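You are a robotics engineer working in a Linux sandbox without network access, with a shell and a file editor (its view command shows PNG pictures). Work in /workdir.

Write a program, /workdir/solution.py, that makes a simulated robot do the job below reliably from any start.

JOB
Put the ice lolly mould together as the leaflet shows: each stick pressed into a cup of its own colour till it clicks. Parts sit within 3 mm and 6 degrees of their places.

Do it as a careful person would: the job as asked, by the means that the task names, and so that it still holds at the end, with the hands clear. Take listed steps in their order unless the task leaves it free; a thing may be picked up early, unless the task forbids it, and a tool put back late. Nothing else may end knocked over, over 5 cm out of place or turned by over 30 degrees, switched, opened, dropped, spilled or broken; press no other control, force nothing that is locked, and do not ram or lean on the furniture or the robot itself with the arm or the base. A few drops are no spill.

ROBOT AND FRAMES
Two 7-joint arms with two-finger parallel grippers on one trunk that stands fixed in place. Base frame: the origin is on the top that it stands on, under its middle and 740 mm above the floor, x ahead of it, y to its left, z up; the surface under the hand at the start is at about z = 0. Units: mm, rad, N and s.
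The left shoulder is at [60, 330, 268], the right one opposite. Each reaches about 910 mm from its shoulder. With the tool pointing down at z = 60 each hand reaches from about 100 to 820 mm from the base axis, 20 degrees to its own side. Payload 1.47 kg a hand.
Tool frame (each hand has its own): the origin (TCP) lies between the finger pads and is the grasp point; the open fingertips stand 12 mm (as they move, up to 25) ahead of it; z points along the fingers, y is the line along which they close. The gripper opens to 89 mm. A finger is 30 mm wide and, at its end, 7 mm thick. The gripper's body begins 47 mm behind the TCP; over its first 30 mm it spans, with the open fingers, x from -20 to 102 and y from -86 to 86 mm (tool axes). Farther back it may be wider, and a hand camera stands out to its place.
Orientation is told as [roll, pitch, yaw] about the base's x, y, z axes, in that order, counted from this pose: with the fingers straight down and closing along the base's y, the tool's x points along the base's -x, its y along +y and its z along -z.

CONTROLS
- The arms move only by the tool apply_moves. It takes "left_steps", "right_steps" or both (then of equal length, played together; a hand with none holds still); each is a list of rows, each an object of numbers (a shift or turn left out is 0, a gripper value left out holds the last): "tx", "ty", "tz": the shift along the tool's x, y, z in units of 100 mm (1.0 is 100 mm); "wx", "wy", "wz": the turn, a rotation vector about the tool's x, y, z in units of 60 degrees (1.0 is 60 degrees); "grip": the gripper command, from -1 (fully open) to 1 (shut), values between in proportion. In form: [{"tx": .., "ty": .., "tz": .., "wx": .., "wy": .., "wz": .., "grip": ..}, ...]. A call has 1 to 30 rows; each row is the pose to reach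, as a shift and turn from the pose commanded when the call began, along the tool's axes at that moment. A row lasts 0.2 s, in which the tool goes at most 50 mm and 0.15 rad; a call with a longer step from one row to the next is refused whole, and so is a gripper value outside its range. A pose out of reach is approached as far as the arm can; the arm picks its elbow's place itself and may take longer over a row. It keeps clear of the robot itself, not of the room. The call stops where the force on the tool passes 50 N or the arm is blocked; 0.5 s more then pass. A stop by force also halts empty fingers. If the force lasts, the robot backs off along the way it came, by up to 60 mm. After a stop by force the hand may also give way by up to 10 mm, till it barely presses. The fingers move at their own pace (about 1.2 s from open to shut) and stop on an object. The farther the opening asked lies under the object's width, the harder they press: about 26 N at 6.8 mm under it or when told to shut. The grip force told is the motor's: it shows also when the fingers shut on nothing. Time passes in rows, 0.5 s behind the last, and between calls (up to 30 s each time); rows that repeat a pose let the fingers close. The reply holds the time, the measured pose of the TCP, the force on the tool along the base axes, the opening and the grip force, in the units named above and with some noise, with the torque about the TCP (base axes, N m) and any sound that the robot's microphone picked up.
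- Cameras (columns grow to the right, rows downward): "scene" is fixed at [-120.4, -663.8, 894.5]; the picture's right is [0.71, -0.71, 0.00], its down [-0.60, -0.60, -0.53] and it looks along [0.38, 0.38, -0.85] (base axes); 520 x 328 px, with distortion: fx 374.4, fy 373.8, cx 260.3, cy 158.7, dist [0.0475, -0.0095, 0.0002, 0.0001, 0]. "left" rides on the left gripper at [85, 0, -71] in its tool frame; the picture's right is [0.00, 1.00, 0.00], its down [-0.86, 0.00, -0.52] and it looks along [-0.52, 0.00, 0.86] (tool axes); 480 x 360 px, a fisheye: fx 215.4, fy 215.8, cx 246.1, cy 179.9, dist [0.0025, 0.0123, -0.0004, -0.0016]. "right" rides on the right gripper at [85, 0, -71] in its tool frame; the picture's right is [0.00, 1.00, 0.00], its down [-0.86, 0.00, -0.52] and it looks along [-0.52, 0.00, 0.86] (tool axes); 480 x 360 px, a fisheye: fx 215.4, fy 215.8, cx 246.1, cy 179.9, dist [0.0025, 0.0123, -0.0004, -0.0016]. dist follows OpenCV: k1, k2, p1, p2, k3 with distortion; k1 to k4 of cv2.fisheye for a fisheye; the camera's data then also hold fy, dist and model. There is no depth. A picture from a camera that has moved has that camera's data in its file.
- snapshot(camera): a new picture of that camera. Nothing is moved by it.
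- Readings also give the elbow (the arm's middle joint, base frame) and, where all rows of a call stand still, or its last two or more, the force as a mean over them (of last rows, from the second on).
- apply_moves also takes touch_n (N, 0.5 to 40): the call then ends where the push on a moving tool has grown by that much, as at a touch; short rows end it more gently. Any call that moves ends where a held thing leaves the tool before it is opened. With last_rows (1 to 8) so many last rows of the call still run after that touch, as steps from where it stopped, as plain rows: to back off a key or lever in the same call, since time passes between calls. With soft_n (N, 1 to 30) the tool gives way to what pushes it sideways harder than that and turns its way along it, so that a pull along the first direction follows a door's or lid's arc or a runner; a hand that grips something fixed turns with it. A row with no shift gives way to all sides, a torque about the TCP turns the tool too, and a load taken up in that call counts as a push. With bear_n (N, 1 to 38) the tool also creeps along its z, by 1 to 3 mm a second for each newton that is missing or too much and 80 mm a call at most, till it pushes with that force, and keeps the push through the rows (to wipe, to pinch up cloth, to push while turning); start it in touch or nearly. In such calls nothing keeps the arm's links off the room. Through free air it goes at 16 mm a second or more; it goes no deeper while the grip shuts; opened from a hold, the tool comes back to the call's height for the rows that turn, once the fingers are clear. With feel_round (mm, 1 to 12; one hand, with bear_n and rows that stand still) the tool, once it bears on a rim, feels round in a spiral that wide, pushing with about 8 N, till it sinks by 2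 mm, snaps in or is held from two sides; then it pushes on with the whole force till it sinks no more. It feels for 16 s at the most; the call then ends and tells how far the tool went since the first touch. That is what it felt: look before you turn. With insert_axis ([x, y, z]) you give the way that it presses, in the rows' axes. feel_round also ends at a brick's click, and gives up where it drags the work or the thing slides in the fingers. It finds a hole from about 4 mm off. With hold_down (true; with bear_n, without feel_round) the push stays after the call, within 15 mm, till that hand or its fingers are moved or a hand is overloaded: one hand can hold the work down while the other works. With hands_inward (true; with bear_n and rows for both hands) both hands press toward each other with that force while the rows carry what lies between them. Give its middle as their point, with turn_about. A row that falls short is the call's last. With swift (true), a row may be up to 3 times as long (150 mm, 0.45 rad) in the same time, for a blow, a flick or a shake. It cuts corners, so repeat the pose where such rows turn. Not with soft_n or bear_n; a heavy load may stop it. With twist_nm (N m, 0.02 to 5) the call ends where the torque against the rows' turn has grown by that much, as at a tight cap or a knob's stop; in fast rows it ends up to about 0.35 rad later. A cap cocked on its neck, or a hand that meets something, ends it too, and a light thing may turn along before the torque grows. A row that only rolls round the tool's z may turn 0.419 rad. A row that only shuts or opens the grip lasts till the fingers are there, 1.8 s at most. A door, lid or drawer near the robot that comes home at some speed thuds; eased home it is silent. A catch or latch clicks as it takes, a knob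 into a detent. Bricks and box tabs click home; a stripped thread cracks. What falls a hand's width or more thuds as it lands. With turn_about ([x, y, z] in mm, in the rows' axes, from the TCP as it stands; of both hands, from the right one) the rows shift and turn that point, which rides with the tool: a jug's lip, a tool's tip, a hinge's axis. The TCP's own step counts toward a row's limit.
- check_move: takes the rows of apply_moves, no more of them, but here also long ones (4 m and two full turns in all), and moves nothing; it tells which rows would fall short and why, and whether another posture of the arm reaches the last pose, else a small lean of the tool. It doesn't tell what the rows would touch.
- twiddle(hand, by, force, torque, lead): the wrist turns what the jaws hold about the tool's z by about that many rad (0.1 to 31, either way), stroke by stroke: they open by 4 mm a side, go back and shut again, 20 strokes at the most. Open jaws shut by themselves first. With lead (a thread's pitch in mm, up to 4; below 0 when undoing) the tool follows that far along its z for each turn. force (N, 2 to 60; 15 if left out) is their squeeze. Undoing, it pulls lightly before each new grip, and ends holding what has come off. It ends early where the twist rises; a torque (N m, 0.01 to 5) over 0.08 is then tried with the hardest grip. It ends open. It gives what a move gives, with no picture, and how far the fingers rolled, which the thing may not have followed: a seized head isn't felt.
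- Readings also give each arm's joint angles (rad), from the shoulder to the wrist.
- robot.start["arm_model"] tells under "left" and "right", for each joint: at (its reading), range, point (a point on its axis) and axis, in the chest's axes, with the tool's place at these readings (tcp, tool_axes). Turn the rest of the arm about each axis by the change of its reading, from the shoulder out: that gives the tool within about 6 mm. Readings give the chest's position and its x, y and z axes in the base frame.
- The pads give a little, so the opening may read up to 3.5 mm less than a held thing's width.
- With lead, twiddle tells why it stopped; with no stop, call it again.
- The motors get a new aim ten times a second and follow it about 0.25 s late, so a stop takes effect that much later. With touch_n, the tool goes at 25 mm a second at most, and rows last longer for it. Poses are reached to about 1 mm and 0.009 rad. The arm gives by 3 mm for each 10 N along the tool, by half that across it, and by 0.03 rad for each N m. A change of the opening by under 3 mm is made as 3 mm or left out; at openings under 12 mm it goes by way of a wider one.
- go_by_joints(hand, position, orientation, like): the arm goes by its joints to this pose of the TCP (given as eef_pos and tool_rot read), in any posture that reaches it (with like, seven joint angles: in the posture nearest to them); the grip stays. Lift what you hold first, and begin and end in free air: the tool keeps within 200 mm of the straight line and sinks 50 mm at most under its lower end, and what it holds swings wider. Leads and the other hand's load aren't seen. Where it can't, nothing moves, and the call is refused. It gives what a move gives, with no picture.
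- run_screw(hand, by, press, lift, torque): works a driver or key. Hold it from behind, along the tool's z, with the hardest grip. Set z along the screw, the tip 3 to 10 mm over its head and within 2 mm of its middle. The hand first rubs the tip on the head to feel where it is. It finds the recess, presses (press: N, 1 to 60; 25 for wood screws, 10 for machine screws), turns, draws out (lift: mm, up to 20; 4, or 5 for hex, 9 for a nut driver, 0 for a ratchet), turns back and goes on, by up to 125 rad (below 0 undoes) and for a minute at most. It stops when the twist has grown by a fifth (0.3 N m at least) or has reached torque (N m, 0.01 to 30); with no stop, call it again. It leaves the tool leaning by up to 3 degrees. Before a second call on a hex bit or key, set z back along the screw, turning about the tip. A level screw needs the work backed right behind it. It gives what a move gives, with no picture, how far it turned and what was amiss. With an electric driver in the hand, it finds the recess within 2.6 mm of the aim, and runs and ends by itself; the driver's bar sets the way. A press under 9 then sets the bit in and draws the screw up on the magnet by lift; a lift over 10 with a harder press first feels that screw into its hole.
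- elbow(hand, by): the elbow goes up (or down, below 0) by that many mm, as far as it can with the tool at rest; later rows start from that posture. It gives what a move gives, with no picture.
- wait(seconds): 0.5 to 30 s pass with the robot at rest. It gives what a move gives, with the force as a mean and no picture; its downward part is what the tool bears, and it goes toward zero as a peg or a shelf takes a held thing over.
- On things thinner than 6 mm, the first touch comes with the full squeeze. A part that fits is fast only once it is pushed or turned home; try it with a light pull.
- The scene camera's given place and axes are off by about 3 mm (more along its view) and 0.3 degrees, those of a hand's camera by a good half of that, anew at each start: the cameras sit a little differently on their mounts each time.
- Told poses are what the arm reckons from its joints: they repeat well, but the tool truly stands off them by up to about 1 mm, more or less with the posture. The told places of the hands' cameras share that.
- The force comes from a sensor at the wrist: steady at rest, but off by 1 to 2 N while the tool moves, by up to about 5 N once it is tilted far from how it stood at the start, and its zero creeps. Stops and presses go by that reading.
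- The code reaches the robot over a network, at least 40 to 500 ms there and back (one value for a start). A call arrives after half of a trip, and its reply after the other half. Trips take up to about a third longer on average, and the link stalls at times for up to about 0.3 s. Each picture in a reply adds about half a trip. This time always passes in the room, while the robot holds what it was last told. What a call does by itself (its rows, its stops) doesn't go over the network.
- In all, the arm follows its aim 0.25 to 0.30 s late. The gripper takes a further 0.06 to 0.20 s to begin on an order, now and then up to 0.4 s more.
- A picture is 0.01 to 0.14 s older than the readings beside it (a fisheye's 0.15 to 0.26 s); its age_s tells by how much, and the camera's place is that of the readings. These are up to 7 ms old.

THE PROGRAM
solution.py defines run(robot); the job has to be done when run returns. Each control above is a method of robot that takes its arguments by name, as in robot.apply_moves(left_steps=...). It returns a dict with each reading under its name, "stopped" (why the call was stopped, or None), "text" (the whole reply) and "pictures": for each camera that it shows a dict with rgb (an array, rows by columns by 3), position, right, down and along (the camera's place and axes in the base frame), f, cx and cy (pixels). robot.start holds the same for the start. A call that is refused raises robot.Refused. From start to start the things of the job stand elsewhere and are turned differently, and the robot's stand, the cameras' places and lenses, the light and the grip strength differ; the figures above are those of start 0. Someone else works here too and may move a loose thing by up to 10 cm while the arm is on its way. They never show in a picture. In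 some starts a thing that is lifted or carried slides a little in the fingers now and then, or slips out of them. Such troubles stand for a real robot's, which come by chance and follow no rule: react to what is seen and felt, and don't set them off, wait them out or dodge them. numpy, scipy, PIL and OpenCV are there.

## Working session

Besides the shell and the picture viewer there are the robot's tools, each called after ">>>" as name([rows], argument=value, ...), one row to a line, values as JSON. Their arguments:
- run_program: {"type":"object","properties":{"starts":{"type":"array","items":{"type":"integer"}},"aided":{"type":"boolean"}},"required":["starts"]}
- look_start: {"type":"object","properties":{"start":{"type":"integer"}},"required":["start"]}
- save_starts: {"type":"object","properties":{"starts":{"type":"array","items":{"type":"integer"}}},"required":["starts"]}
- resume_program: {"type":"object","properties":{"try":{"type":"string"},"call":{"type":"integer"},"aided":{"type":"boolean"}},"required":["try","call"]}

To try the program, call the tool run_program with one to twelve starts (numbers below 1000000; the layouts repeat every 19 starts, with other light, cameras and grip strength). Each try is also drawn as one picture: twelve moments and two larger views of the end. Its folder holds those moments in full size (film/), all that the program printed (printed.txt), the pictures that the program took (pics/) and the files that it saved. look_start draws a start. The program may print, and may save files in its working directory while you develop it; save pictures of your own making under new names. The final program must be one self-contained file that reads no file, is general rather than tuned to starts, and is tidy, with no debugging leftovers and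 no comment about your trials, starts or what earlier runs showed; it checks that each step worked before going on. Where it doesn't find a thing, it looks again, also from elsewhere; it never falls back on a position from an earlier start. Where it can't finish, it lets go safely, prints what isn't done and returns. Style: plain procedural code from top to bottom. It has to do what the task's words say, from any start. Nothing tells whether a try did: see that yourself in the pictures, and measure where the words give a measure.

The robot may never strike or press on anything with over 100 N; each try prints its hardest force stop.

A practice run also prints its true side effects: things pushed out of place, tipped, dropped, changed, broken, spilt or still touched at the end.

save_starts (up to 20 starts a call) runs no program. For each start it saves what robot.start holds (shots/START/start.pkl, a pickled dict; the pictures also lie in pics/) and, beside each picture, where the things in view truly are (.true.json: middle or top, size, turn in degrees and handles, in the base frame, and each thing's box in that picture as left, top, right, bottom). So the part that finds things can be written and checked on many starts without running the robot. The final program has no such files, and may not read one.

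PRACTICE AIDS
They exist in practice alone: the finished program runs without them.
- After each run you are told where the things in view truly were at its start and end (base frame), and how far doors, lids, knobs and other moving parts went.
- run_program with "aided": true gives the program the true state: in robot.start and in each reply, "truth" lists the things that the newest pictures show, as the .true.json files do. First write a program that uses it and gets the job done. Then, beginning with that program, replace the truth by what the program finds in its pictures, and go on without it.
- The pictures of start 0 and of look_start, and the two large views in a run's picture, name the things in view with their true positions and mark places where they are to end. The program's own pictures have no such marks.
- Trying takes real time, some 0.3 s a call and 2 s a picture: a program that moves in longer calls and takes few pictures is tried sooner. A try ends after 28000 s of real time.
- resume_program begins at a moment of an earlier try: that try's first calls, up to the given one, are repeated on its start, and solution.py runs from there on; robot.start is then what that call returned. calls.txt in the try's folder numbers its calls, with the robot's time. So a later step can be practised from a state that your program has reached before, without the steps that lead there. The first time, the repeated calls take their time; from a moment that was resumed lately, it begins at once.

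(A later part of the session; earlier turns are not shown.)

```bash
cd /workdir && cat runs/008_start1/log.txt | cut -c1-260 | head -230; ls runs; ls /tmp/*.pkl
```

```text
   0.0 c0   survey 0
  20.8 c23    check: right hand would fall short: row 4, 5 (row 4: the arm would meet the robot's body; short by 38.0 mm and 0.105 rad; another posture of the arm reaches the last pose)
  40.6 c34    check: right hand would fall short: row 2, 3, 4, 5, 6 (row 2: joint 2, 7 at its end (1 is at the shoulder); short by 52.0 mm and 0.0 rad; another posture of the arm reaches the last pose)
  40.6 c35    check: right hand would fall short: row 16 (row 16: the arm would meet the robot's body; short by 7.0 mm and 1.379 rad; another posture of the arm reaches the last pose)
  42.4 c37    go_by_joints ['right'] [230.0, -640.0, 300.0] like [-1.1, -0.4, -0.0, 2.3, -0.0, 1.3, 0.5] q [-1.0, -0.4, -0.0, 2.2, -0.0, 1.3, 0.5]
  48.0 c40    check: left hand would fall short: row 7, 8 (row 7: joint 1, 7 at its end (1 is at the shoulder); short by 13.0 mm and 0.035 rad; another posture of the arm reaches the last pose)
  56.4 c45    check: left hand would fall short: row 4 (row 4: the arm would meet the robot's body; short by 6.0 mm and 0.14 rad; another posture of the arm reaches the last pose)
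  69.9 c52  survey -> rack [265.4, -191.7] y-17.7 ERR[-0.6, 0.3] 0.3 stand [265.7, -447.3] y84.9 ERR[-23.3, 7.7] -0.1 leaflet [446.0, -148.0] y-95.0 plan [1, 0, 2, 2, 0, 1] loose 12 unsure [] mounts [[0.9, 0.3, 4.4], [-0.2, 0.3, 1.7]]
  69.9 c52  fill cup 0 green S0
  84.1 c58    look_closely -> left [313.0, -32.0, 45.0] views 2 P13 loose 12 gr-cup[313.0, -32.0, 41.0] t1 y89 sup0.59 sc954 ERR[-0.4, -1.1, -4.6] dt1 dy2 S1
  84.1 c58    pick_up left cost 0.3 w24 z[0.0, 0.0, -1.0] tip[0.0, 0.0, 60.0] spare 22
  92.8 c64      close_on -> True gap 24.1 off [0.2, -0.5, -0.1]
  95.6 c67      see_held -> left gr-cup[312.0, -33.0, 136.0] t1 y87 sup0.87 sc46 ERR[-0.4, -1.6, 0.4] dt1 dy-0 w24 z[0.01, 0.0, -1.0] tip[0.1, -0.4, 57.4] gap 24.1 P15 S2
 100.0 c70    see_held -> left gr-cup[219.0, -142.0, 115.0] t0 y163 sup0.89 sc47 ERR[1.6, -0.6, 0.8] dt0 dy-0 w24 z[0.02, -0.0, -1.0] tip[0.6, -0.2, 56.9] gap 24.1 P16 S3
 104.1 c73    stop: stopped in row 5 (left hand): the force on the tool changed by as much  [([216.4, -142.5, 91.0], [0.1, 0.2, 0.9])]
 105.9 c73    press_in -> True off [-0.1, -0.5, 1.3] F [0.1, 0.2, 0.9] rack [265.9, -191.5] y-17.7 ERR[-0.1, 0.5] 0.3
 110.1 c76  fill -> seated
 110.1 c76  fill cup 1 orange S4
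 117.3 c82    look_closely -> left [385.0, -44.0, 39.0] views 2 P18 loose 11 or-cup[385.0, -44.0, 35.0] t3 y140 sup0.79 sc1577 ERR[-0.8, -0.2, -2.9] dt3 dy0 S5
 117.3 c82    pick_up left cost 0.3 w24 z[0.0, 0.0, -1.0] tip[0.0, 0.0, 60.0] spare 22
 125.2 c88      close_on -> True gap 24.1 off [-0.1, -0.4, -0.4]
 128.1 c91      see_held -> left or-cup[387.0, -45.0, 129.0] t1 y139 sup0.78 sc41 ERR[0.6, -0.5, 0.9] dt1 dy-1 w24 z[0.02, -0.01, -1.0] tip[0.6, -0.3, 57.8] gap 24.1 P20 S6
 131.0 c94    see_held -> left or-cup[274.0, -160.0, 115.0] t0 y163 sup0.88 sc45 ERR[0.9, -0.4, -0.2] dt0 dy-1 w24 z[0.02, -0.01, -1.0] tip[0.5, -0.3, 58.6] gap 24.1 P21 S7
 135.1 c97    stop: stopped in row 5 (left hand): the force on the tool changed by as much  [([274.5, -162.0, 91.5], [-0.1, -0.2, 0.9])]
 137.1 c97    press_in -> True off [-0.3, -1.0, 0.0] F [-0.1, -0.2, 0.9] rack [265.1, -191.4] y-17.5 ERR[0.1, -0.4] -0.5
 141.2 c100 fill -> seated
 141.2 c100 fill cup 2 purple S8
 148.2 c106   look_closely -> left [240.0, -1.0, 46.0] views 2 P23 loose 10 pu-cup[240.0, -1.0, 39.0] t4 y114 sup0.74 sc1275 ERR[-0.0, -0.0, -6.6] dt4 dy-0 S9
 148.2 c106   pick_up left cost 0.4 w24 z[0.0, 0.0, -1.0] tip[0.0, 0.0, 60.0] spare 22
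 157.2 c112     close_on -> True gap 24.1 off [1.4, 0.4, -1.7]
 159.9 c115     see_held -> left pu-cup[239.0, -2.0, 136.0] t2 y113 sup0.89 sc47 ERR[0.1, -1.7, 0.9] dt0 dy0 w24 z[0.04, 0.01, -1.0] tip[-1.0, -0.2, 55.6] gap 24.1 P25 S10
 163.7 c118   see_held -> left pu-cup[332.0, -180.0, 114.0] t0 y162 sup0.92 sc44 ERR[0.6, -1.3, -0.1] dt0 dy-0 w24 z[0.05, 0.0, -1.0] tip[-1.1, -0.3, 55.5] gap 24.1 P26 S11
 167.8 c121   stop: stopped in row 5 (left hand): the force on the tool changed by as much  [([336.7, -180.2, 89.0], [0.2, 0.3, 0.4])]
 169.8 c121   press_in -> True off [0.3, -0.9, 0.6] F [0.2, 0.3, 0.4] rack [265.4, -191.2] y-17.3 ERR[0.4, -0.2] -0.3
 173.9 c124 fill -> seated
 173.9 c124 fill cup 3 purple S12
 181.1 c130   look_closely -> left [322.0, 113.0, 44.0] views 2 P28 loose 9 pu-cup[323.0, 113.0, 43.0] t2 y87 sup0.62 sc1034 ERR[0.6, 0.7, -2.8] dt2 dy-0 S13
 181.1 c130   pick_up left cost 0.4 w24 z[0.0, 0.0, -1.0] tip[0.0, 0.0, 60.0] spare 22
 190.5 c136     close_on -> True gap 24.1 off [0.5, -0.2, -0.0]
 193.2 c139     see_held -> left pu-cup[322.0, 112.0, 135.0] t1 y87 sup0.92 sc50 ERR[0.0, -0.9, -0.8] dt1 dy-1 w24 z[0.03, -0.01, -1.0] tip[0.1, -0.1, 59.0] gap 24.1 P30 S14
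 193.2 c140   check: left hand would fall short: row 5, 6 (row 5: the arm would meet the other arm; short by 11.0 mm and 0.035 rad; another posture of the arm reaches the last pose)
 193.2 c141   check: left hand would fall short: row 11, 12, 13, 14, 15, 16 (row 11: joint 1, 7 at its end (1 is at the shoulder); short by 28.0 mm and 0.401 rad; another posture of the arm reaches the last pose)
 195.0 c143   go_by_joints ['left'] [197.0, -204.0, 300.0] like [1.3, 0.4, 0.0, 1.9, 0.0, 0.9, 1.0] q [1.2, 0.3, 0.1, 1.5, -0.0, 1.4, 1.0]
 198.1 c144   check: left hand would fall short: row 1, 2 (row 1: the arm would meet the other arm; short by 133.0 mm and 0.0 rad; another posture of the arm reaches the last pose)
 198.1 c144   travel -> FAILED left [197.0, -204.0, 162.0] z[-0.02, 0.02, -1.0]
 198.1 c145   see_held -> left pu-cup[197.0, -204.0, 255.0] t0 y163 sup0.91 sc47 ERR[1.0, -1.2, 0.8] dt-1 dy-0 w24 z[0.04, -0.01, -1.0] tip[1.0, -0.2, 57.3] gap 24.1 P31 S15
 198.1 c145   seat_held -> OUT OF REACH
 198.1 c146   check: left hand would fall short: row 5, 6, 7, 8, 9, 10 (row 5: the arm would meet the other arm; short by 2.0 mm and 0.087 rad; another posture of the arm reaches the last pose)
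 198.1 c147   check: left hand would fall short: row 1, 2, 3, 4, 5, 6, 7, 8, 9, 10 (row 1: the arm would meet the other arm; short by 7.0 mm and 0.367 rad; another posture of the arm reaches the last pose)
 199.6 c149   REFUSED go_by_joints it found no way there; nothing moved
 199.6 c149   travel -> FAILED left [197.0, -203.0, 160.0] z[0.03, -0.02, -1.0]
 199.6 c150   see_held -> left pu-cup[198.0, -204.0, 256.0] t0 y162 sup0.88 sc48 ERR[1.5, -1.0, 0.9] dt-1 dy-1 w24 z[0.03, -0.0, -1.0] tip[1.2, -0.4, 57.4] gap 24.1 P32 S16
 199.6 c150   seat_held -> OUT OF REACH
 199.6 c150   hand_over w41 z[0.0, 1.0, -0.0] tip[0.0, 8.0, 31.0] S17
 209.6 c157     see_held -> left pu-cup[240.0, -81.0, 213.0] t26 y126 sup0.84 sc63 ERR[-0.5, -1.3, 0.2] dt1 dy-0 w24 z[0.03, -0.01, -1.0] tip[-0.1, -0.9, 58.6] gap 24.1 P34 S18
 214.8 c161     close_on -> True gap 24.1 off [-0.0, 0.1, -0.5]
 221.4 c166     see_held -> right pu-cup[241.0, -82.0, 213.0] t26 y126 sup0.62 sc19 ERR[0.8, -2.4, 0.3] dt1 dy-0 w23 z[1.0, 0.0, 0.01] tip[10.7, -0.0, 31.7] gap 24.1 P35 S19
 221.4 c166   hand_over w24 z[0.0, 0.0, -1.0] tip[0.0, 0.0, 60.0] S20
 231.8 c173     see_held -> right pu-cup[241.0, -79.0, 214.0] t22 y124 sup0.71 sc41 ERR[-0.3, 0.6, -0.1] dt-3 dy-0 w23 z[1.0, 0.0, -0.05] tip[8.4, 0.3, 29.9] gap 24.1 P37 S21
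 237.2 c177     close_on -> True gap 24.1 off [-0.8, -0.5, -0.2]
 243.5 c182     see_held -> left pu-cup[241.0, -80.0, 214.0] t25 y123 sup0.92 sc49 ERR[-0.5, -0.4, 1.2] dt1 dy-1 w24 z[0.05, 0.01, -1.0] tip[0.8, -0.4, 60.4] gap 24.1 P38 S22
 243.5 c182   hand_over w41 z[0.0, -1.0, 0.0] tip[0.0, -8.0, 31.0] S23
 252.0 c189     see_held -> left pu-cup[241.0, -82.0, 213.0] t27 y125 sup0.83 sc64 ERR[-0.3, -1.5, -0.1] dt1 dy0 w24 z[0.06, 0.0, -1.0] tip[-0.1, -0.8, 60.8] gap 24.1 P40 S24
 257.5 c193     close_on -> True gap 24.1 off [0.0, -0.1, -0.5]
 264.2 c198     see_held -> right pu-cup[241.0, -83.0, 213.0] t27 y125 sup0.60 sc19 ERR[0.4, -1.3, -0.4] dt1 dy0 w23 z[1.0, -0.0, 0.01] tip[10.5, 0.0, 31.7] gap 24.1 P41 S25
 264.2 c198   hand_over w24 z[0.0, 0.0, -1.0] tip[0.0, 0.0, 60.0] S26
 274.6 c205     see_held -> right pu-cup[240.0, -79.0, 213.0] t20 y124 sup0.74 sc44 ERR[-1.2, 0.7, 0.4] dt-4 dy0 w23 z[1.0, 0.01, -0.08] tip[7.8, 0.5, 29.5] gap 24.1 P43 S27
 280.1 c209     close_on -> True gap 24.1 off [0.3, 0.2, 0.1]
 286.4 c214     see_held -> left pu-cup[240.0, -81.0, 213.0] t24 y124 sup0.91 sc49 ERR[0.2, -0.9, 0.2] dt-0 dy-0 w24 z[0.07, -0.0, -1.0] tip[-0.2, -0.3, 60.4] gap 24.1 P44 S28
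 286.4 c214   hand_over w41 z[0.0, 1.0, -0.0] tip[0.0, 8.0, 31.0] S29
 294.9 c221     see_held -> left pu-cup[241.0, -81.0, 213.0] t27 y125 sup0.88 sc68 ERR[-0.5, -0.5, -0.3] dt0 dy0 w24 z[0.08, -0.0, -1.0] tip[-0.9, -0.8, 61.0] gap 24.1 P46 S30
 300.5 c225     close_on -> True gap 24.1 off [0.4, -0.2, -0.5]
 306.9 c230     see_held -> right pu-cup[241.0, -83.0, 213.0] t29 y126 sup0.58 sc18 ERR[0.2, -1.5, -0.4] dt2 dy1 w23 z[1.0, -0.0, 0.02] tip[10.8, 0.0, 31.4] gap 24.1 P47 S31
 306.9 c230   put_down PUT DOWN
 306.9 c231     check: right hand would fall short: row 6, 7, 8, 9 (row 6: the arm would meet the robot's body; short by 14.0 mm and 0.105 rad; another posture of the arm reaches the last pose)
 316.9 c235     stop: stopped in row 15 (right hand): the force on the tool changed by as mu  [([320.3, 199.9, 40.5], [-0.5, -0.2, 0.4])]
 325.0 c238   put_down -> [320. 200.   0.]
 325.0 c238 fill -> DROPPED
 325.0 c238 survey 1
 350.6 c261 survey -> rack [265.9, -190.8] y-17.5 ERR[0.9, 0.2] -0.5 stand [287.3, -456.8] y87.0 ERR[-1.7, -1.8] 2.0 leaflet [446.0, -148.0] y-95.0 plan [1, 0, 2, 2, 0, 1] loose 9 unsure [] mounts [[0.9, 0.3, 4.4], [-0.2, 0.3, 1.7]]
 350.6 c261 fill cup 4 orange S32
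 366.0 c269   look_closely -> left [318.0, 39.0, 44.0] views 2 P55 loose 9 or-cup[316.0, 39.0, 44.0] t1 y86 sup0.67 sc1193 ERR[-1.6, -1.0, -2.2] dt1 dy-1 S33
 366.0 c269   pick_up left cost 0.3 w24 z[0.0, 0.0, -1.0] tip[0.0, 0.0, 60.0] spare 22
 375.4 c275     close_on -> True gap 24.1 off [0.5, -0.1, -0.3]
 378.2 c278     see_held -> left or-cup[317.0, 38.0, 138.0] t1 y87 sup0.92 sc46 ERR[-0.2, -2.2, 2.6] dt-0 dy-0 w24 z[-0.0, 0.0, -1.0] tip[-0.1, -0.1, 58.0] gap 24.1 P57 S34
 383.2 c281   see_held -> left or-cup[256.0, -220.0, 114.0] t1 y162 sup0.83 sc40 ERR[1.2, -1.2, 1.3] dt1 dy-1 w24 z[0.0, 0.01, -1.0] tip[-0.5, -0.2, 58.2] gap 24.1 P58 S35
 387.4 c284   stop: stopped in row 5 (left hand): the force on the tool changed by as much  [([256.5, -222.2, 93.1], [0.1, 0.6, 1.7])]
 389.1 c284   press_in -> True off [0.6, -0.8, 2.0] F [0.1, 0.6, 1.7] rack [264.8, -191.1] y-17.5 ERR[-0.2, -0.1] -0.5
 393.3 c287 fill -> seated
 393.3 c287 fill cup 5 green S36
 400.4 c293   look_closely -> left [232.0, 66.0, 44.0] views 2 P60 loose 8 gr-cup[233.0, 66.0, 42.0] t1 y-5 sup0.80 sc1505 ERR[-0.4, -0.4, -3.8] dt1 dy-0 S37
 400.4 c293   pick_up left cost 0.5 w24 z[0.0, 0.0, -1.0] tip[0.0, 0.0, 60.0] spare 22
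 408.3 c299     close_on -> True gap 24.1 off [-0.2, 0.4, -0.2]
 411.1 c302     see_held -> left gr-cup[234.0, 65.0, 136.0] t2 y-6 sup0.90 sc46 ERR[1.0, -0.7, -0.1] dt1 dy-0 w24 z[-0.01, -0.01, -1.0] tip[-1.1, 0.5, 57.7] gap 24.1 P62 S38
 414.7 c305   see_held -> left gr-cup[314.0, -241.0, 116.0] t1 y-18 sup0.82 sc44 ERR[1.1, -0.5, 0.8] dt-0 dy-1 w24 z[-0.02, -0.0, -1.0] tip[-1.2, 0.5, 56.9] gap 24.1 P63 S39
 418.8 c308   stop: stopped in row 5 (left hand): the force on the tool changed by as much  [([311.7, -240.0, 90.6], [0.0, 0.6, 1.8])]
 420.7 c308   press_in -> True off [-0.4, -0.7, 0.8] F [0.0, 0.6, 1.8] rack [263.4, -190.5] y-17.8 ERR[0.4, 0.5] -0.8
 424.8 c311 fill -> seated
 424.8 c311 fill cup 3 purple S40
 432.6 c317   look_closely -> left [325.0, 200.0, 20.0] views 2 P65 loose 7 pu-cup[325.0, 199.0, 24.0] t82 y-29 sup0.78 sc1691 ERR[0.5, -1.1, 1.4] dt1 dy-29 S41
 432.6 c317   pick_up left cost 5.3 w24 z[0.71, 0.0, -0.71] tip[4.9, 0.0, 68.5] spare 22
 436.1 c320   pick_up -> MOVED
 436.1 c320 fill -> MOVED
 436.1 c320 fill cup 3 purple S42
 445.3 c326   look_closely -> left [325.0, 199.0, 24.0] views 2 P68 loose 7 pu-cup[324.0, 200.0, 26.0] t82 y-35 sup0.74 sc1587 ERR[0.4, -0.4, 3.1] dt1 dy-35 S43
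 445.3 c326   pick_up left cost 5.3 w24 z[0.71, 0.0, -0.71] tip[4.9, 0.0, 68.5] spare 22
 455.9 c332     close_on -> True gap 24.8 off [0.3, 0.2, -1.3]
 458.6 c335     see_held -> left pu-cup[325.0, 199.0, 113.0] t79 y-27 sup0.91 sc44 ERR[2.4, -1.8, 0.1] dt-3 dy-1 w24 z[0.7, -0.0, -0.72] tip[1.6, -0.4, 68.4] gap 24.8 P70 S44
 463.0 c338   see_held -> left pu-cup[195.0, -202.0, 115.0] t1 y-17 sup0.85 sc44 ERR[0.1, -2.2, 1.6] dt-3 dy-1 w24 z[0.69, -0.01, -0.72] tip[1.7, -0.7, 68.7] gap 24.8 P71 S45
 464.1 c340   stop: stopped in row 5 (left hand): the force on the tool changed by as much  [([178.5, -196.9, 148.4], [0.7, -0.1, 2.8])]
 465.8 c340   press_in -> False off [0.4, 0.3, 53.6] F [0.7, -0.1, 2.8] rack [261.8, -189.8] y-17.7 ERR[-0.2, 0.2] 0.3
 466.9 c342   see_held -> left pu-cup[194.0, -201.0, 117.0] t0 y-17 sup0.90 sc46 ERR[0.6, -1.5, 2.5] dt-5 dy-0 w24 z[0.68, -0.01, -0.73] tip[2.1, -0.8, 67.7] gap 24.8 P72 S46
 468.0 c344   stop: stopped in row 6 (left hand): the force on the tool changed by as much  [([178.4, -199.6, 148.0], [0.9, 0.1, 2.8])]
 469.8 c344   press_in -> False off [-0.4, -1.2, 54.1] F [0.9, 0.1, 2.8] rack [261.9, -190.7] y-17.7 ERR[-0.1, -0.7] 0.3
 470.8 c346   see_held -> left pu-cup[194.0, -204.0, 115.0] t1 y-18 sup0.80 sc35 ERR[2.5, -1.1, 3.6] dt-7 dy1 w24 z[0.69, -0.02, -0.72] tip[-0.1, -0.4, 68.4] gap 24.1 P73 S47
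 471.9 c348   stop: stopped in row 6 (left hand): the force on the tool changed by as much  [([177.3, -197.9, 148.0], [0.8, 0.2, 3.0])]
 473.7 c348   press_in -> False off [-0.2, -0.3, 53.7] F [0.8, 0.2, 3.0] rack [262.8, -191.3] y-17.7 ERR[0.8, -1.3] -0.7
 474.7 c350   see_held -> left pu-cup[194.0, -203.0, 116.0] t1 y-18 sup0.79 sc33 ERR[2.2, -1.0, 3.5] dt-6 dy1 w24 z[0.69, -0.02, -0.73] tip[-0.1, -0.2, 68.7] gap 24.1 P74 S48
 475.8 c352   stop: stopped in row 5 (left hand): the force on the tool changed by as much  [([178.5, -197.0, 147.7], [0.9, -0.1, 2.8])]
 477.5 c352   press_in -> False off [0.9, 0.3, 52.9] F [0.9, -0.1, 2.8] rack [262.7, -190.9] y-17.4 ERR[0.7, 0.1] -0.4
 478.6 c353   seat_held -> STUCK
 478.6 c353   put_down PUT DOWN
 492.8 c360   put_down -> [320.  80.   0.]
 492.8 c360 fill -> DROPPED
 492.8 c360 survey 2
 511.1 c380 survey -> rack [261.8, -192.0] y-17.6 ERR[-0.2, -1.0] -0.6 stand [287.4, -457.1] y85.6 ERR[-1.6, -2.1] 0.6 leaflet [446.0, -148.0] y-95.0 plan [1, 0, 2, 2, 0, 1] loose 7 unsure [] mounts [[0.9, 0.3, 4.4], [-0.2, 0.3, 1.7]]
 511.1 c380 fill stick 0 green S49
 526.0 c386   look_closely -> right [335.0, -388.0, 54.0] views 2 P82 loose 7 gr-stick[335.0, -386.0, 54.0] t0 y85 sup0.81 sc403 ERR[-0.1, 0.5, -1.1] dt0 dy-0 S50
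 526.0 c386   pick_up right cost 1.3 w8 z[0.0, 0.0, -1.0] tip[0.0, 0.0, 61.0] spare 22
 526.0 c387     check: right hand would fall short: row 2, 3, 4, 5, 6 (row 2: joint 2, 7 at its end (1 is at the shoulder); short by 13.0 mm and 0.105 rad; another posture of the arm reaches the last pose)
 537.9 c391   pick_up -> MOVED
 537.9 c391 fill -> MOVED
 537.9 c391 fill stick 1 orange S51
 553.1 c399   look_closely -> left [254.0, -381.0, 55.0] views 2 P85 loose 7 or-stick[254.0, -380.0, 55.0] t1 y85 sup0.95 sc834 ERR[-0.8, -0.1, -0.4] dt1 dy0 S52
 553.1 c399   pick_up left cost 1.8 w8 z[-0.26, 0.0, -0.97] tip[-2.8, 0.0, 61.4] spare 22
 564.3 c405     close_on -> True gap 7.9 off [-0.2, 0.7, 0.5]
 567.2 c408     see_held -> left or-stick[254.0, -380.0, 142.0] t6 y85 sup0.80 sc23 ERR[-0.4, -0.5, -2.6] dt6 dy-0 w8 z[-0.19, 0.0, -0.98] tip[-4.8, -0.2, 61.2] gap 7.9 P87 S53
 571.6 c411   see_held -> left or-stick[271.0, -159.0, 137.0] t0 y162 sup0.48 sc11 ERR[0.2, 0.0, -2.6] dt-5 dy-1 w8 z[-0.19, 0.0, -0.98] tip[-4.8, -0.2, 61.2] gap 7.9 P88 S54
 575.6 c414   stop: stopped in row 8 (left hand): the force on the tool changed by as much snap [([272.5, -160.5, 117.9], [0.4, -0.4, 2.7])]
 578.2 c414   press_in -> True off [1.1, -0.1, -0.5] F [0.4, -0.4, 2.7] rack [261.9, -191.2] y-17.3 ERR[-0.1, -0.2] -0.3
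 582.4 c417 fill -> seated
 582.4 c417 fill stick 2 purple S55
 597.1 c425   look_closely -> right [329.0, -459.0, 54.0] views 2 P90 loose 6 pu-stick[328.0, -459.0, 54.0] t1 y86 sup0.97 sc455 ERR[-0.4, -0.5, -0.9] dt1 dy1 S56
 597.1 c425   pick_up right cost 0.7 w8 z[0.0, 0.0, -1.0] tip[0.0, 0.0, 61.0] spare 22
 600.5 c428   pick_up -> MOVED
 600.5 c428 fill -> MOVED
 600.5 c428 fill stick 0 green S57
 610.0 c434   look_closely -> right [334.0, -387.0, 54.0] views 2 P93 loose 6 gr-cup[332.0, -388.0, 36.0] t6 y84 sup0.72 sc209 ERR[19.6, -147.6, -10.1] dt6 dy-79 S58
 610.0 c434 fill -> MOVED
 610.0 c434 fill stick 2 purple S59
 620.0 c440   look_closely -> right [327.0, -458.0, 54.0] views 2 P95 loose 6 pu-stick[327.0, -459.0, 55.0] t1 y85 sup0.93 sc466 ERR[-0.7, -0.7, -0.4] dt1 dy0 S60
 620.0 c440   pick_up right cost 0.7 w8 z[0.0, 0.0, -1.0] tip[0.0, 0.0, 61.0] spare 22
 628.1 c446     close_on -> True gap 7.9 off [-0.2, 0.0, -0.4]
 630.8 c449     see_held -> right pu-stick[327.0, -458.0, 144.0] t0 y84 sup0.74 sc30 ERR[-0.2, 0.3, -1.0] dt0 dy0 w8 z[-0.02, -0.0, -1.0] tip[-0.3, 0.0, 61.9] gap 7.9 P97 S61
 630.8 c450   check: right hand would fall short: row 5, 6, 7, 8 (row 5: joint 3, 7 at its end (1 is at the shoulder); short by 43.0 mm and 0.279 rad; another posture of the arm reaches the last pose)
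 640.1 c454   see_held -> right pu-stick[330.0, -179.0, 138.0] t0 y-18 sup0.44 sc19 ERR[0.4, 0.0, 0.1] dt-1 dy-1 w8 z[-0.03, 0.0, -1.0] tip[-0.6, -0.3, 61.9] gap 7.9 P98 S62
 644.0 c457   stop: stopped in row 8 (right hand): the force on the tool changed by as muc snap [([331.0, -178.4, 121.7], [0.6, -0.9, -2.4])]
 646.2 c457   press_in -> True off [0.4, 0.0, 2.1] F [0.6, -0.9, -2.4] rack [262.0, -190.0] y-17.4 ERR[-0.0, 1.0] -0.4
 650.4 c460 fill -> seated
 650.4 c460 fill stick 0 green S63
 659.9 c466   look_closely -> right [241.0, -524.0, 54.0] views 2 P100 loose 5 gr-stick[243.0, -524.0, 54.0] t1 y85 sup0.92 sc688 ERR[0.6, 0.5, -0.7] dt1 dy0 S64
 659.9 c466   pick_up right cost 1.5 w8 z[0.0, 0.0, -1.0] tip[0.0, 0.0, 61.0] spare 22
 659.9 c467     check: right hand would fall short: row 2, 3, 4, 5, 6, 7, 8 (row 2: joint 2, 7 at its end (1 is at the shoulder); short by 11.0 mm and 0.192 rad; another posture of the arm reaches the last pose)
 671.0 c471   pick_up -> MOVED
 671.0 c471 fill -> MOVED
 671.0 c471 fill cup 3 purple S65
 680.2 c479   look_closely -> left [346.0, 77.0, 28.0] views 2 P103 loose 5 pu-cup[346.0, 77.0, 32.0] t79 y178 sup0.84 sc2072 ERR[0.2, -0.5, 2.0] dt1 dy-3 S66
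 680.2 c479   pick_up left cost 5.5 w24 z[0.71, 0.0, -0.71] tip[4.9, 0.0, 68.5] spare 22
 692.9 c486     close_on -> True gap 24.1 off [0.4, -1.0, -0.2]
 695.6 c489     see_held -> left pu-cup[346.0, 76.0, 121.0] t78 y-177 sup0.87 sc42 ERR[-0.8, -0.6, 0.7] dt0 dy1 w24 z[0.7, -0.0, -0.72] tip[4.9, 0.0, 68.8] gap 24.1 P105 S67
 695.6 c490   check: left hand would fall short: row 7, 8 (row 7: the arm would meet the robot's body; short by 20.0 mm and 0.192 rad; another posture of the arm reaches the last pose)
 695.6 c491   check: left hand would fall short: row 2, 3, 4, 5, 6, 7, 8, 9, 10, 11, 12, 13, 14 (row 2: joint 1, 7 at its end (1 is at the shoulder); short by 2.0 mm and 0.052 rad; another posture of the arm reaches the last pose)
 697.5 c493   REFUSED go_by_joints it found no way there; nothing moved
 698.5 c495   REFUSED go_by_joints it found no way there; nothing moved
 699.5 c497   REFUSED go_by_joints it found no way there; nothing moved
 699.5 c497   travel -> FAILED left [181.0, -198.0, 165.0] z[0.66, -0.21, -0.72]
 699.5 c498   see_held -> left pu-cup[347.0, 76.0, 277.0] t78 y-177 sup0.90 sc43 ERR[0.1, -0.7, 0.1] dt0 dy1 w24 z[0.7, -0.0, -0.72] tip[4.4, 0.2, 69.6] gap 24.1 P106 S68
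 699.5 c498   seat_held -> OUT OF REACH
 703.4 c501   see_held -> left pu-cup[193.0, -202.0, 114.0] t0 y163 sup0.90 sc40 ERR[-0.1, -1.1, -1.6] dt-1 dy1 w24 z[0.7, -0.0, -0.72] tip[5.0, 0.2, 70.3] gap 24.1 P107 S69
 707.7 c504   stop: stopped in row 5 (left hand): the force on the tool changed by as much  [([201.6, -206.3, 95.7], [-1.5, -0.5, 1.0])]
 709.6 c504   press_in -> True off [-0.5, -0.4, -0.5] F [-1.5, -0.5, 1.0] rack [259.3, -190.4] y-17.9 ERR[-0.7, -0.4] 0.1
 713.5 c507 fill -> seated
 713.5 c507 fill stick 3 purple S70
 726.6 c515   look_closely -> right [247.0, -452.0, 54.0] views 2 P109 loose 4 pu-stick[247.0, -451.0, 54.0] t1 y85 sup0.97 sc536 ERR[-0.6, 0.6, -0.8] dt1 dy0 S71
 726.6 c515   pick_up right cost 3.1 w8 z[0.26, 0.0, -0.97] tip[1.0, 0.0, 68.1] spare 22
 729.8 c518   pick_up -> MOVED
 729.8 c518 fill -> MOVED
 729.8 c518 fill stick 4 orange S72
 740.6 c524   look_closely -> right [376.0, -553.0, 16.0] views 2 P112 loose 4 or-stick[376.0, -553.0, 16.0] t111 y110 sup0.83 sc1155 ERR[-1.3, 0.4, -2.4] dt-0 dy-1 S73
 740.6 c524   pick_up right cost 8.6 w11 z[0.0, -0.97, 0.26] tip[0.0, -3.3, 28.1] spare 22
 752.8 c530     close_on -> True gap 11.2 off [0.5, -0.3, 0.6]
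 755.6 c533     see_held -> right or-stick[376.0, -553.0, 107.0] t109 y110 sup0.86 sc68 ERR[-0.5, 0.1, -1.5] dt-1 dy-1 w11 z[0.0, -0.97, 0.23] tip[0.1, -3.5, 28.5] gap 11.2 P114 S74
 755.6 c533   hand_over w8 z[0.0, 0.0, -1.0] tip[0.0, 0.0, 61.0] S75
 765.2 c536     check: left hand would fall short: row 2, 3, 4, 5, 6, 7, 8 (row 2: joint 2, 7 at its end (1 is at the shoulder); short by 24.0 mm and 0.227 rad; another posture of the arm reaches the last pose)
 774.1 c542     see_held -> right or-stick[302.0, 57.0, 221.0] t51 y179 sup0.56 sc39 ERR[0.3, -0.2, -0.6] dt-1 dy-0 w11 z[0.03, -0.97, 0.23] tip[0.3, -4.1, 27.8] gap 11.2 P116 S76
 779.6 c546     close_on -> True gap 7.9 off [-0.5, -0.4, 0.3]
 787.4 c551     see_held -> left or-stick[302.0, 56.0, 220.0] t51 y178 sup0.76 sc30 ERR[-1.2, -0.6, -1.0] dt-0 dy-1 w8 z[-0.0, 0.0, -1.0] tip[0.2, -0.1, 61.6] gap 7.9 P117 S77
 790.6 c554   see_held -> left or-stick[249.0, -221.0, 138.0] t2 y162 sup0.55 sc20 ERR[-1.1, 0.3, -1.0] dt2 dy-0 w8 z[-0.04, 0.01, -1.0] tip[0.3, -0.4, 62.0] gap 7.9 P118 S78
 794.6 c557   stop: stopped in row 8 (left hand): the force on the tool changed by as much snap [([248.1, -220.0, 125.9], [-1.0, -1.0, 2.3])]
 796.9 c557   press_in -> True off [-0.4, 0.1, 6.1] F [-1.0, -1.0, 2.3] rack [259.6, -190.7] y-18.3 ERR[0.6, -0.7] -0.3
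 801.0 c560 fill -> seated
 801.0 c560 fill stick 5 green S79
 814.7 c568   look_closely -> right [242.0, -523.0, 54.0] views 2 P120 loose 3 gr-stick[242.0, -524.0, 53.0] t2 y85 sup0.98 sc529 ERR[-0.1, -0.3, -1.7] dt2 dy0 S80
 814.7 c568   pick_up right cost 1.2 w8 z[0.0, 0.0, -1.0] tip[0.0, 0.0, 61.0] spare 22
 821.7 c572   pick_up -> MOVED
 821.7 c572 fill -> MOVED
 821.7 c572 fill stick 3 purple S81
 830.0 c578   look_closely -> right [248.0, -452.0, 54.0] views 2 P123 loose 3 pu-stick[247.0, -451.0, 54.0] t1 y85 sup0.97 sc478 ERR[-0.5, 0.8, -1.4] dt1 dy0 S82
 830.0 c578   pick_up right cost 3.1 w8 z[0.26, 0.0, -0.97] tip[1.0, 0.0, 68.1] spare 22
 833.7 c581   pick_up -> MOVED
 833.7 c581 fill -> MOVED
 833.7 c581 fill stick 5 green S83
 845.5 c587   look_closely -> right [242.0, -523.0, 53.0] views 2 P126 loose 3 gr-stick[241.0, -523.0, 54.0] t0 y85 sup0.93 sc629 ERR[-0.6, 0.8, -0.7] dt0 dy0 S84
 845.5 c587   pick_up right cost 1.2 w8 z[0.0, 0.0, -1.0] tip[0.0, 0.0, 61.0] spare 22
 848.9 c590   pick_up -> MOVED
 848.9 c590 fill -> MOVED
 848.9 c590 fill stick 3 purple S85
 857.9 c596   look_closely -> right [247.0, -451.0, 54.0] views 2 P129 loose 3 pu-stick[248.0, -452.0, 54.0] t0 y85 sup0.95 sc525 ERR[-0.4, 0.4, -0.6] dt0 dy-0 S86
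 857.9 c596   pick_up right cost 3.2 w8 z[0.26, 0.0, -0.97] tip[1.0, 0.0, 68.1] spare 22
 861.7 c599   pick_up -> MOVED
 861.7 c599 fill -> MOVED
 861.7 c599 fill stick 5 green S87
 871.4 c605   look_closely -> right [242.0, -523.0, 54.0] views 2 P132 loose 3 gr-stick[242.0, -524.0, 55.0] t0 y85 sup0.91 sc673 ERR[-0.3, 0.1, 0.1] dt0 dy0 S88
 871.4 c605   pick_up right cost 1.2 w8 z[0.0, 0.0, -1.0] tip[0.0, 0.0, 61.0] spare 22
 874.8 c608   pick_up -> MOVED
 874.8 c608 fill -> MOVED
 874.8 c608 fill stick 0 green S89
 882.7 c614   look_closely -> right [242.0, -524.0, 55.0] views 2 P135 loose 3 gr-stick[242.0, -523.0, 54.0] t1 y85 sup0.92 sc623 ERR[-0.2, 0.6, -0.7] dt1 dy0 S90
 882.7 c614   pick_up right cost 1.4 w8 z[0.0, 0.0, -1.0] tip[0.0, 0.0, 61.0] spare 22
 886.1 c617   pick_up -> MOVED
002_start1
003_start0
004_start0
005_start0
006_start0
007_start12
007_start13
007_start16
007_start17
007_start18
007_start2
007_start4
007_start5
007_start8
007_start9
008_start1
008_start2
/tmp/mounts.pkl
/tmp/sv12.pkl
/tmp/sv13.pkl
/tmp/sv16.pkl
/tmp/sv17.pkl
/tmp/sv18.pkl
/tmp/sv2.pkl
/tmp/sv4.pkl
/tmp/sv5.pkl
/tmp/sv8.pkl
/tmp/sv9.pkl
```

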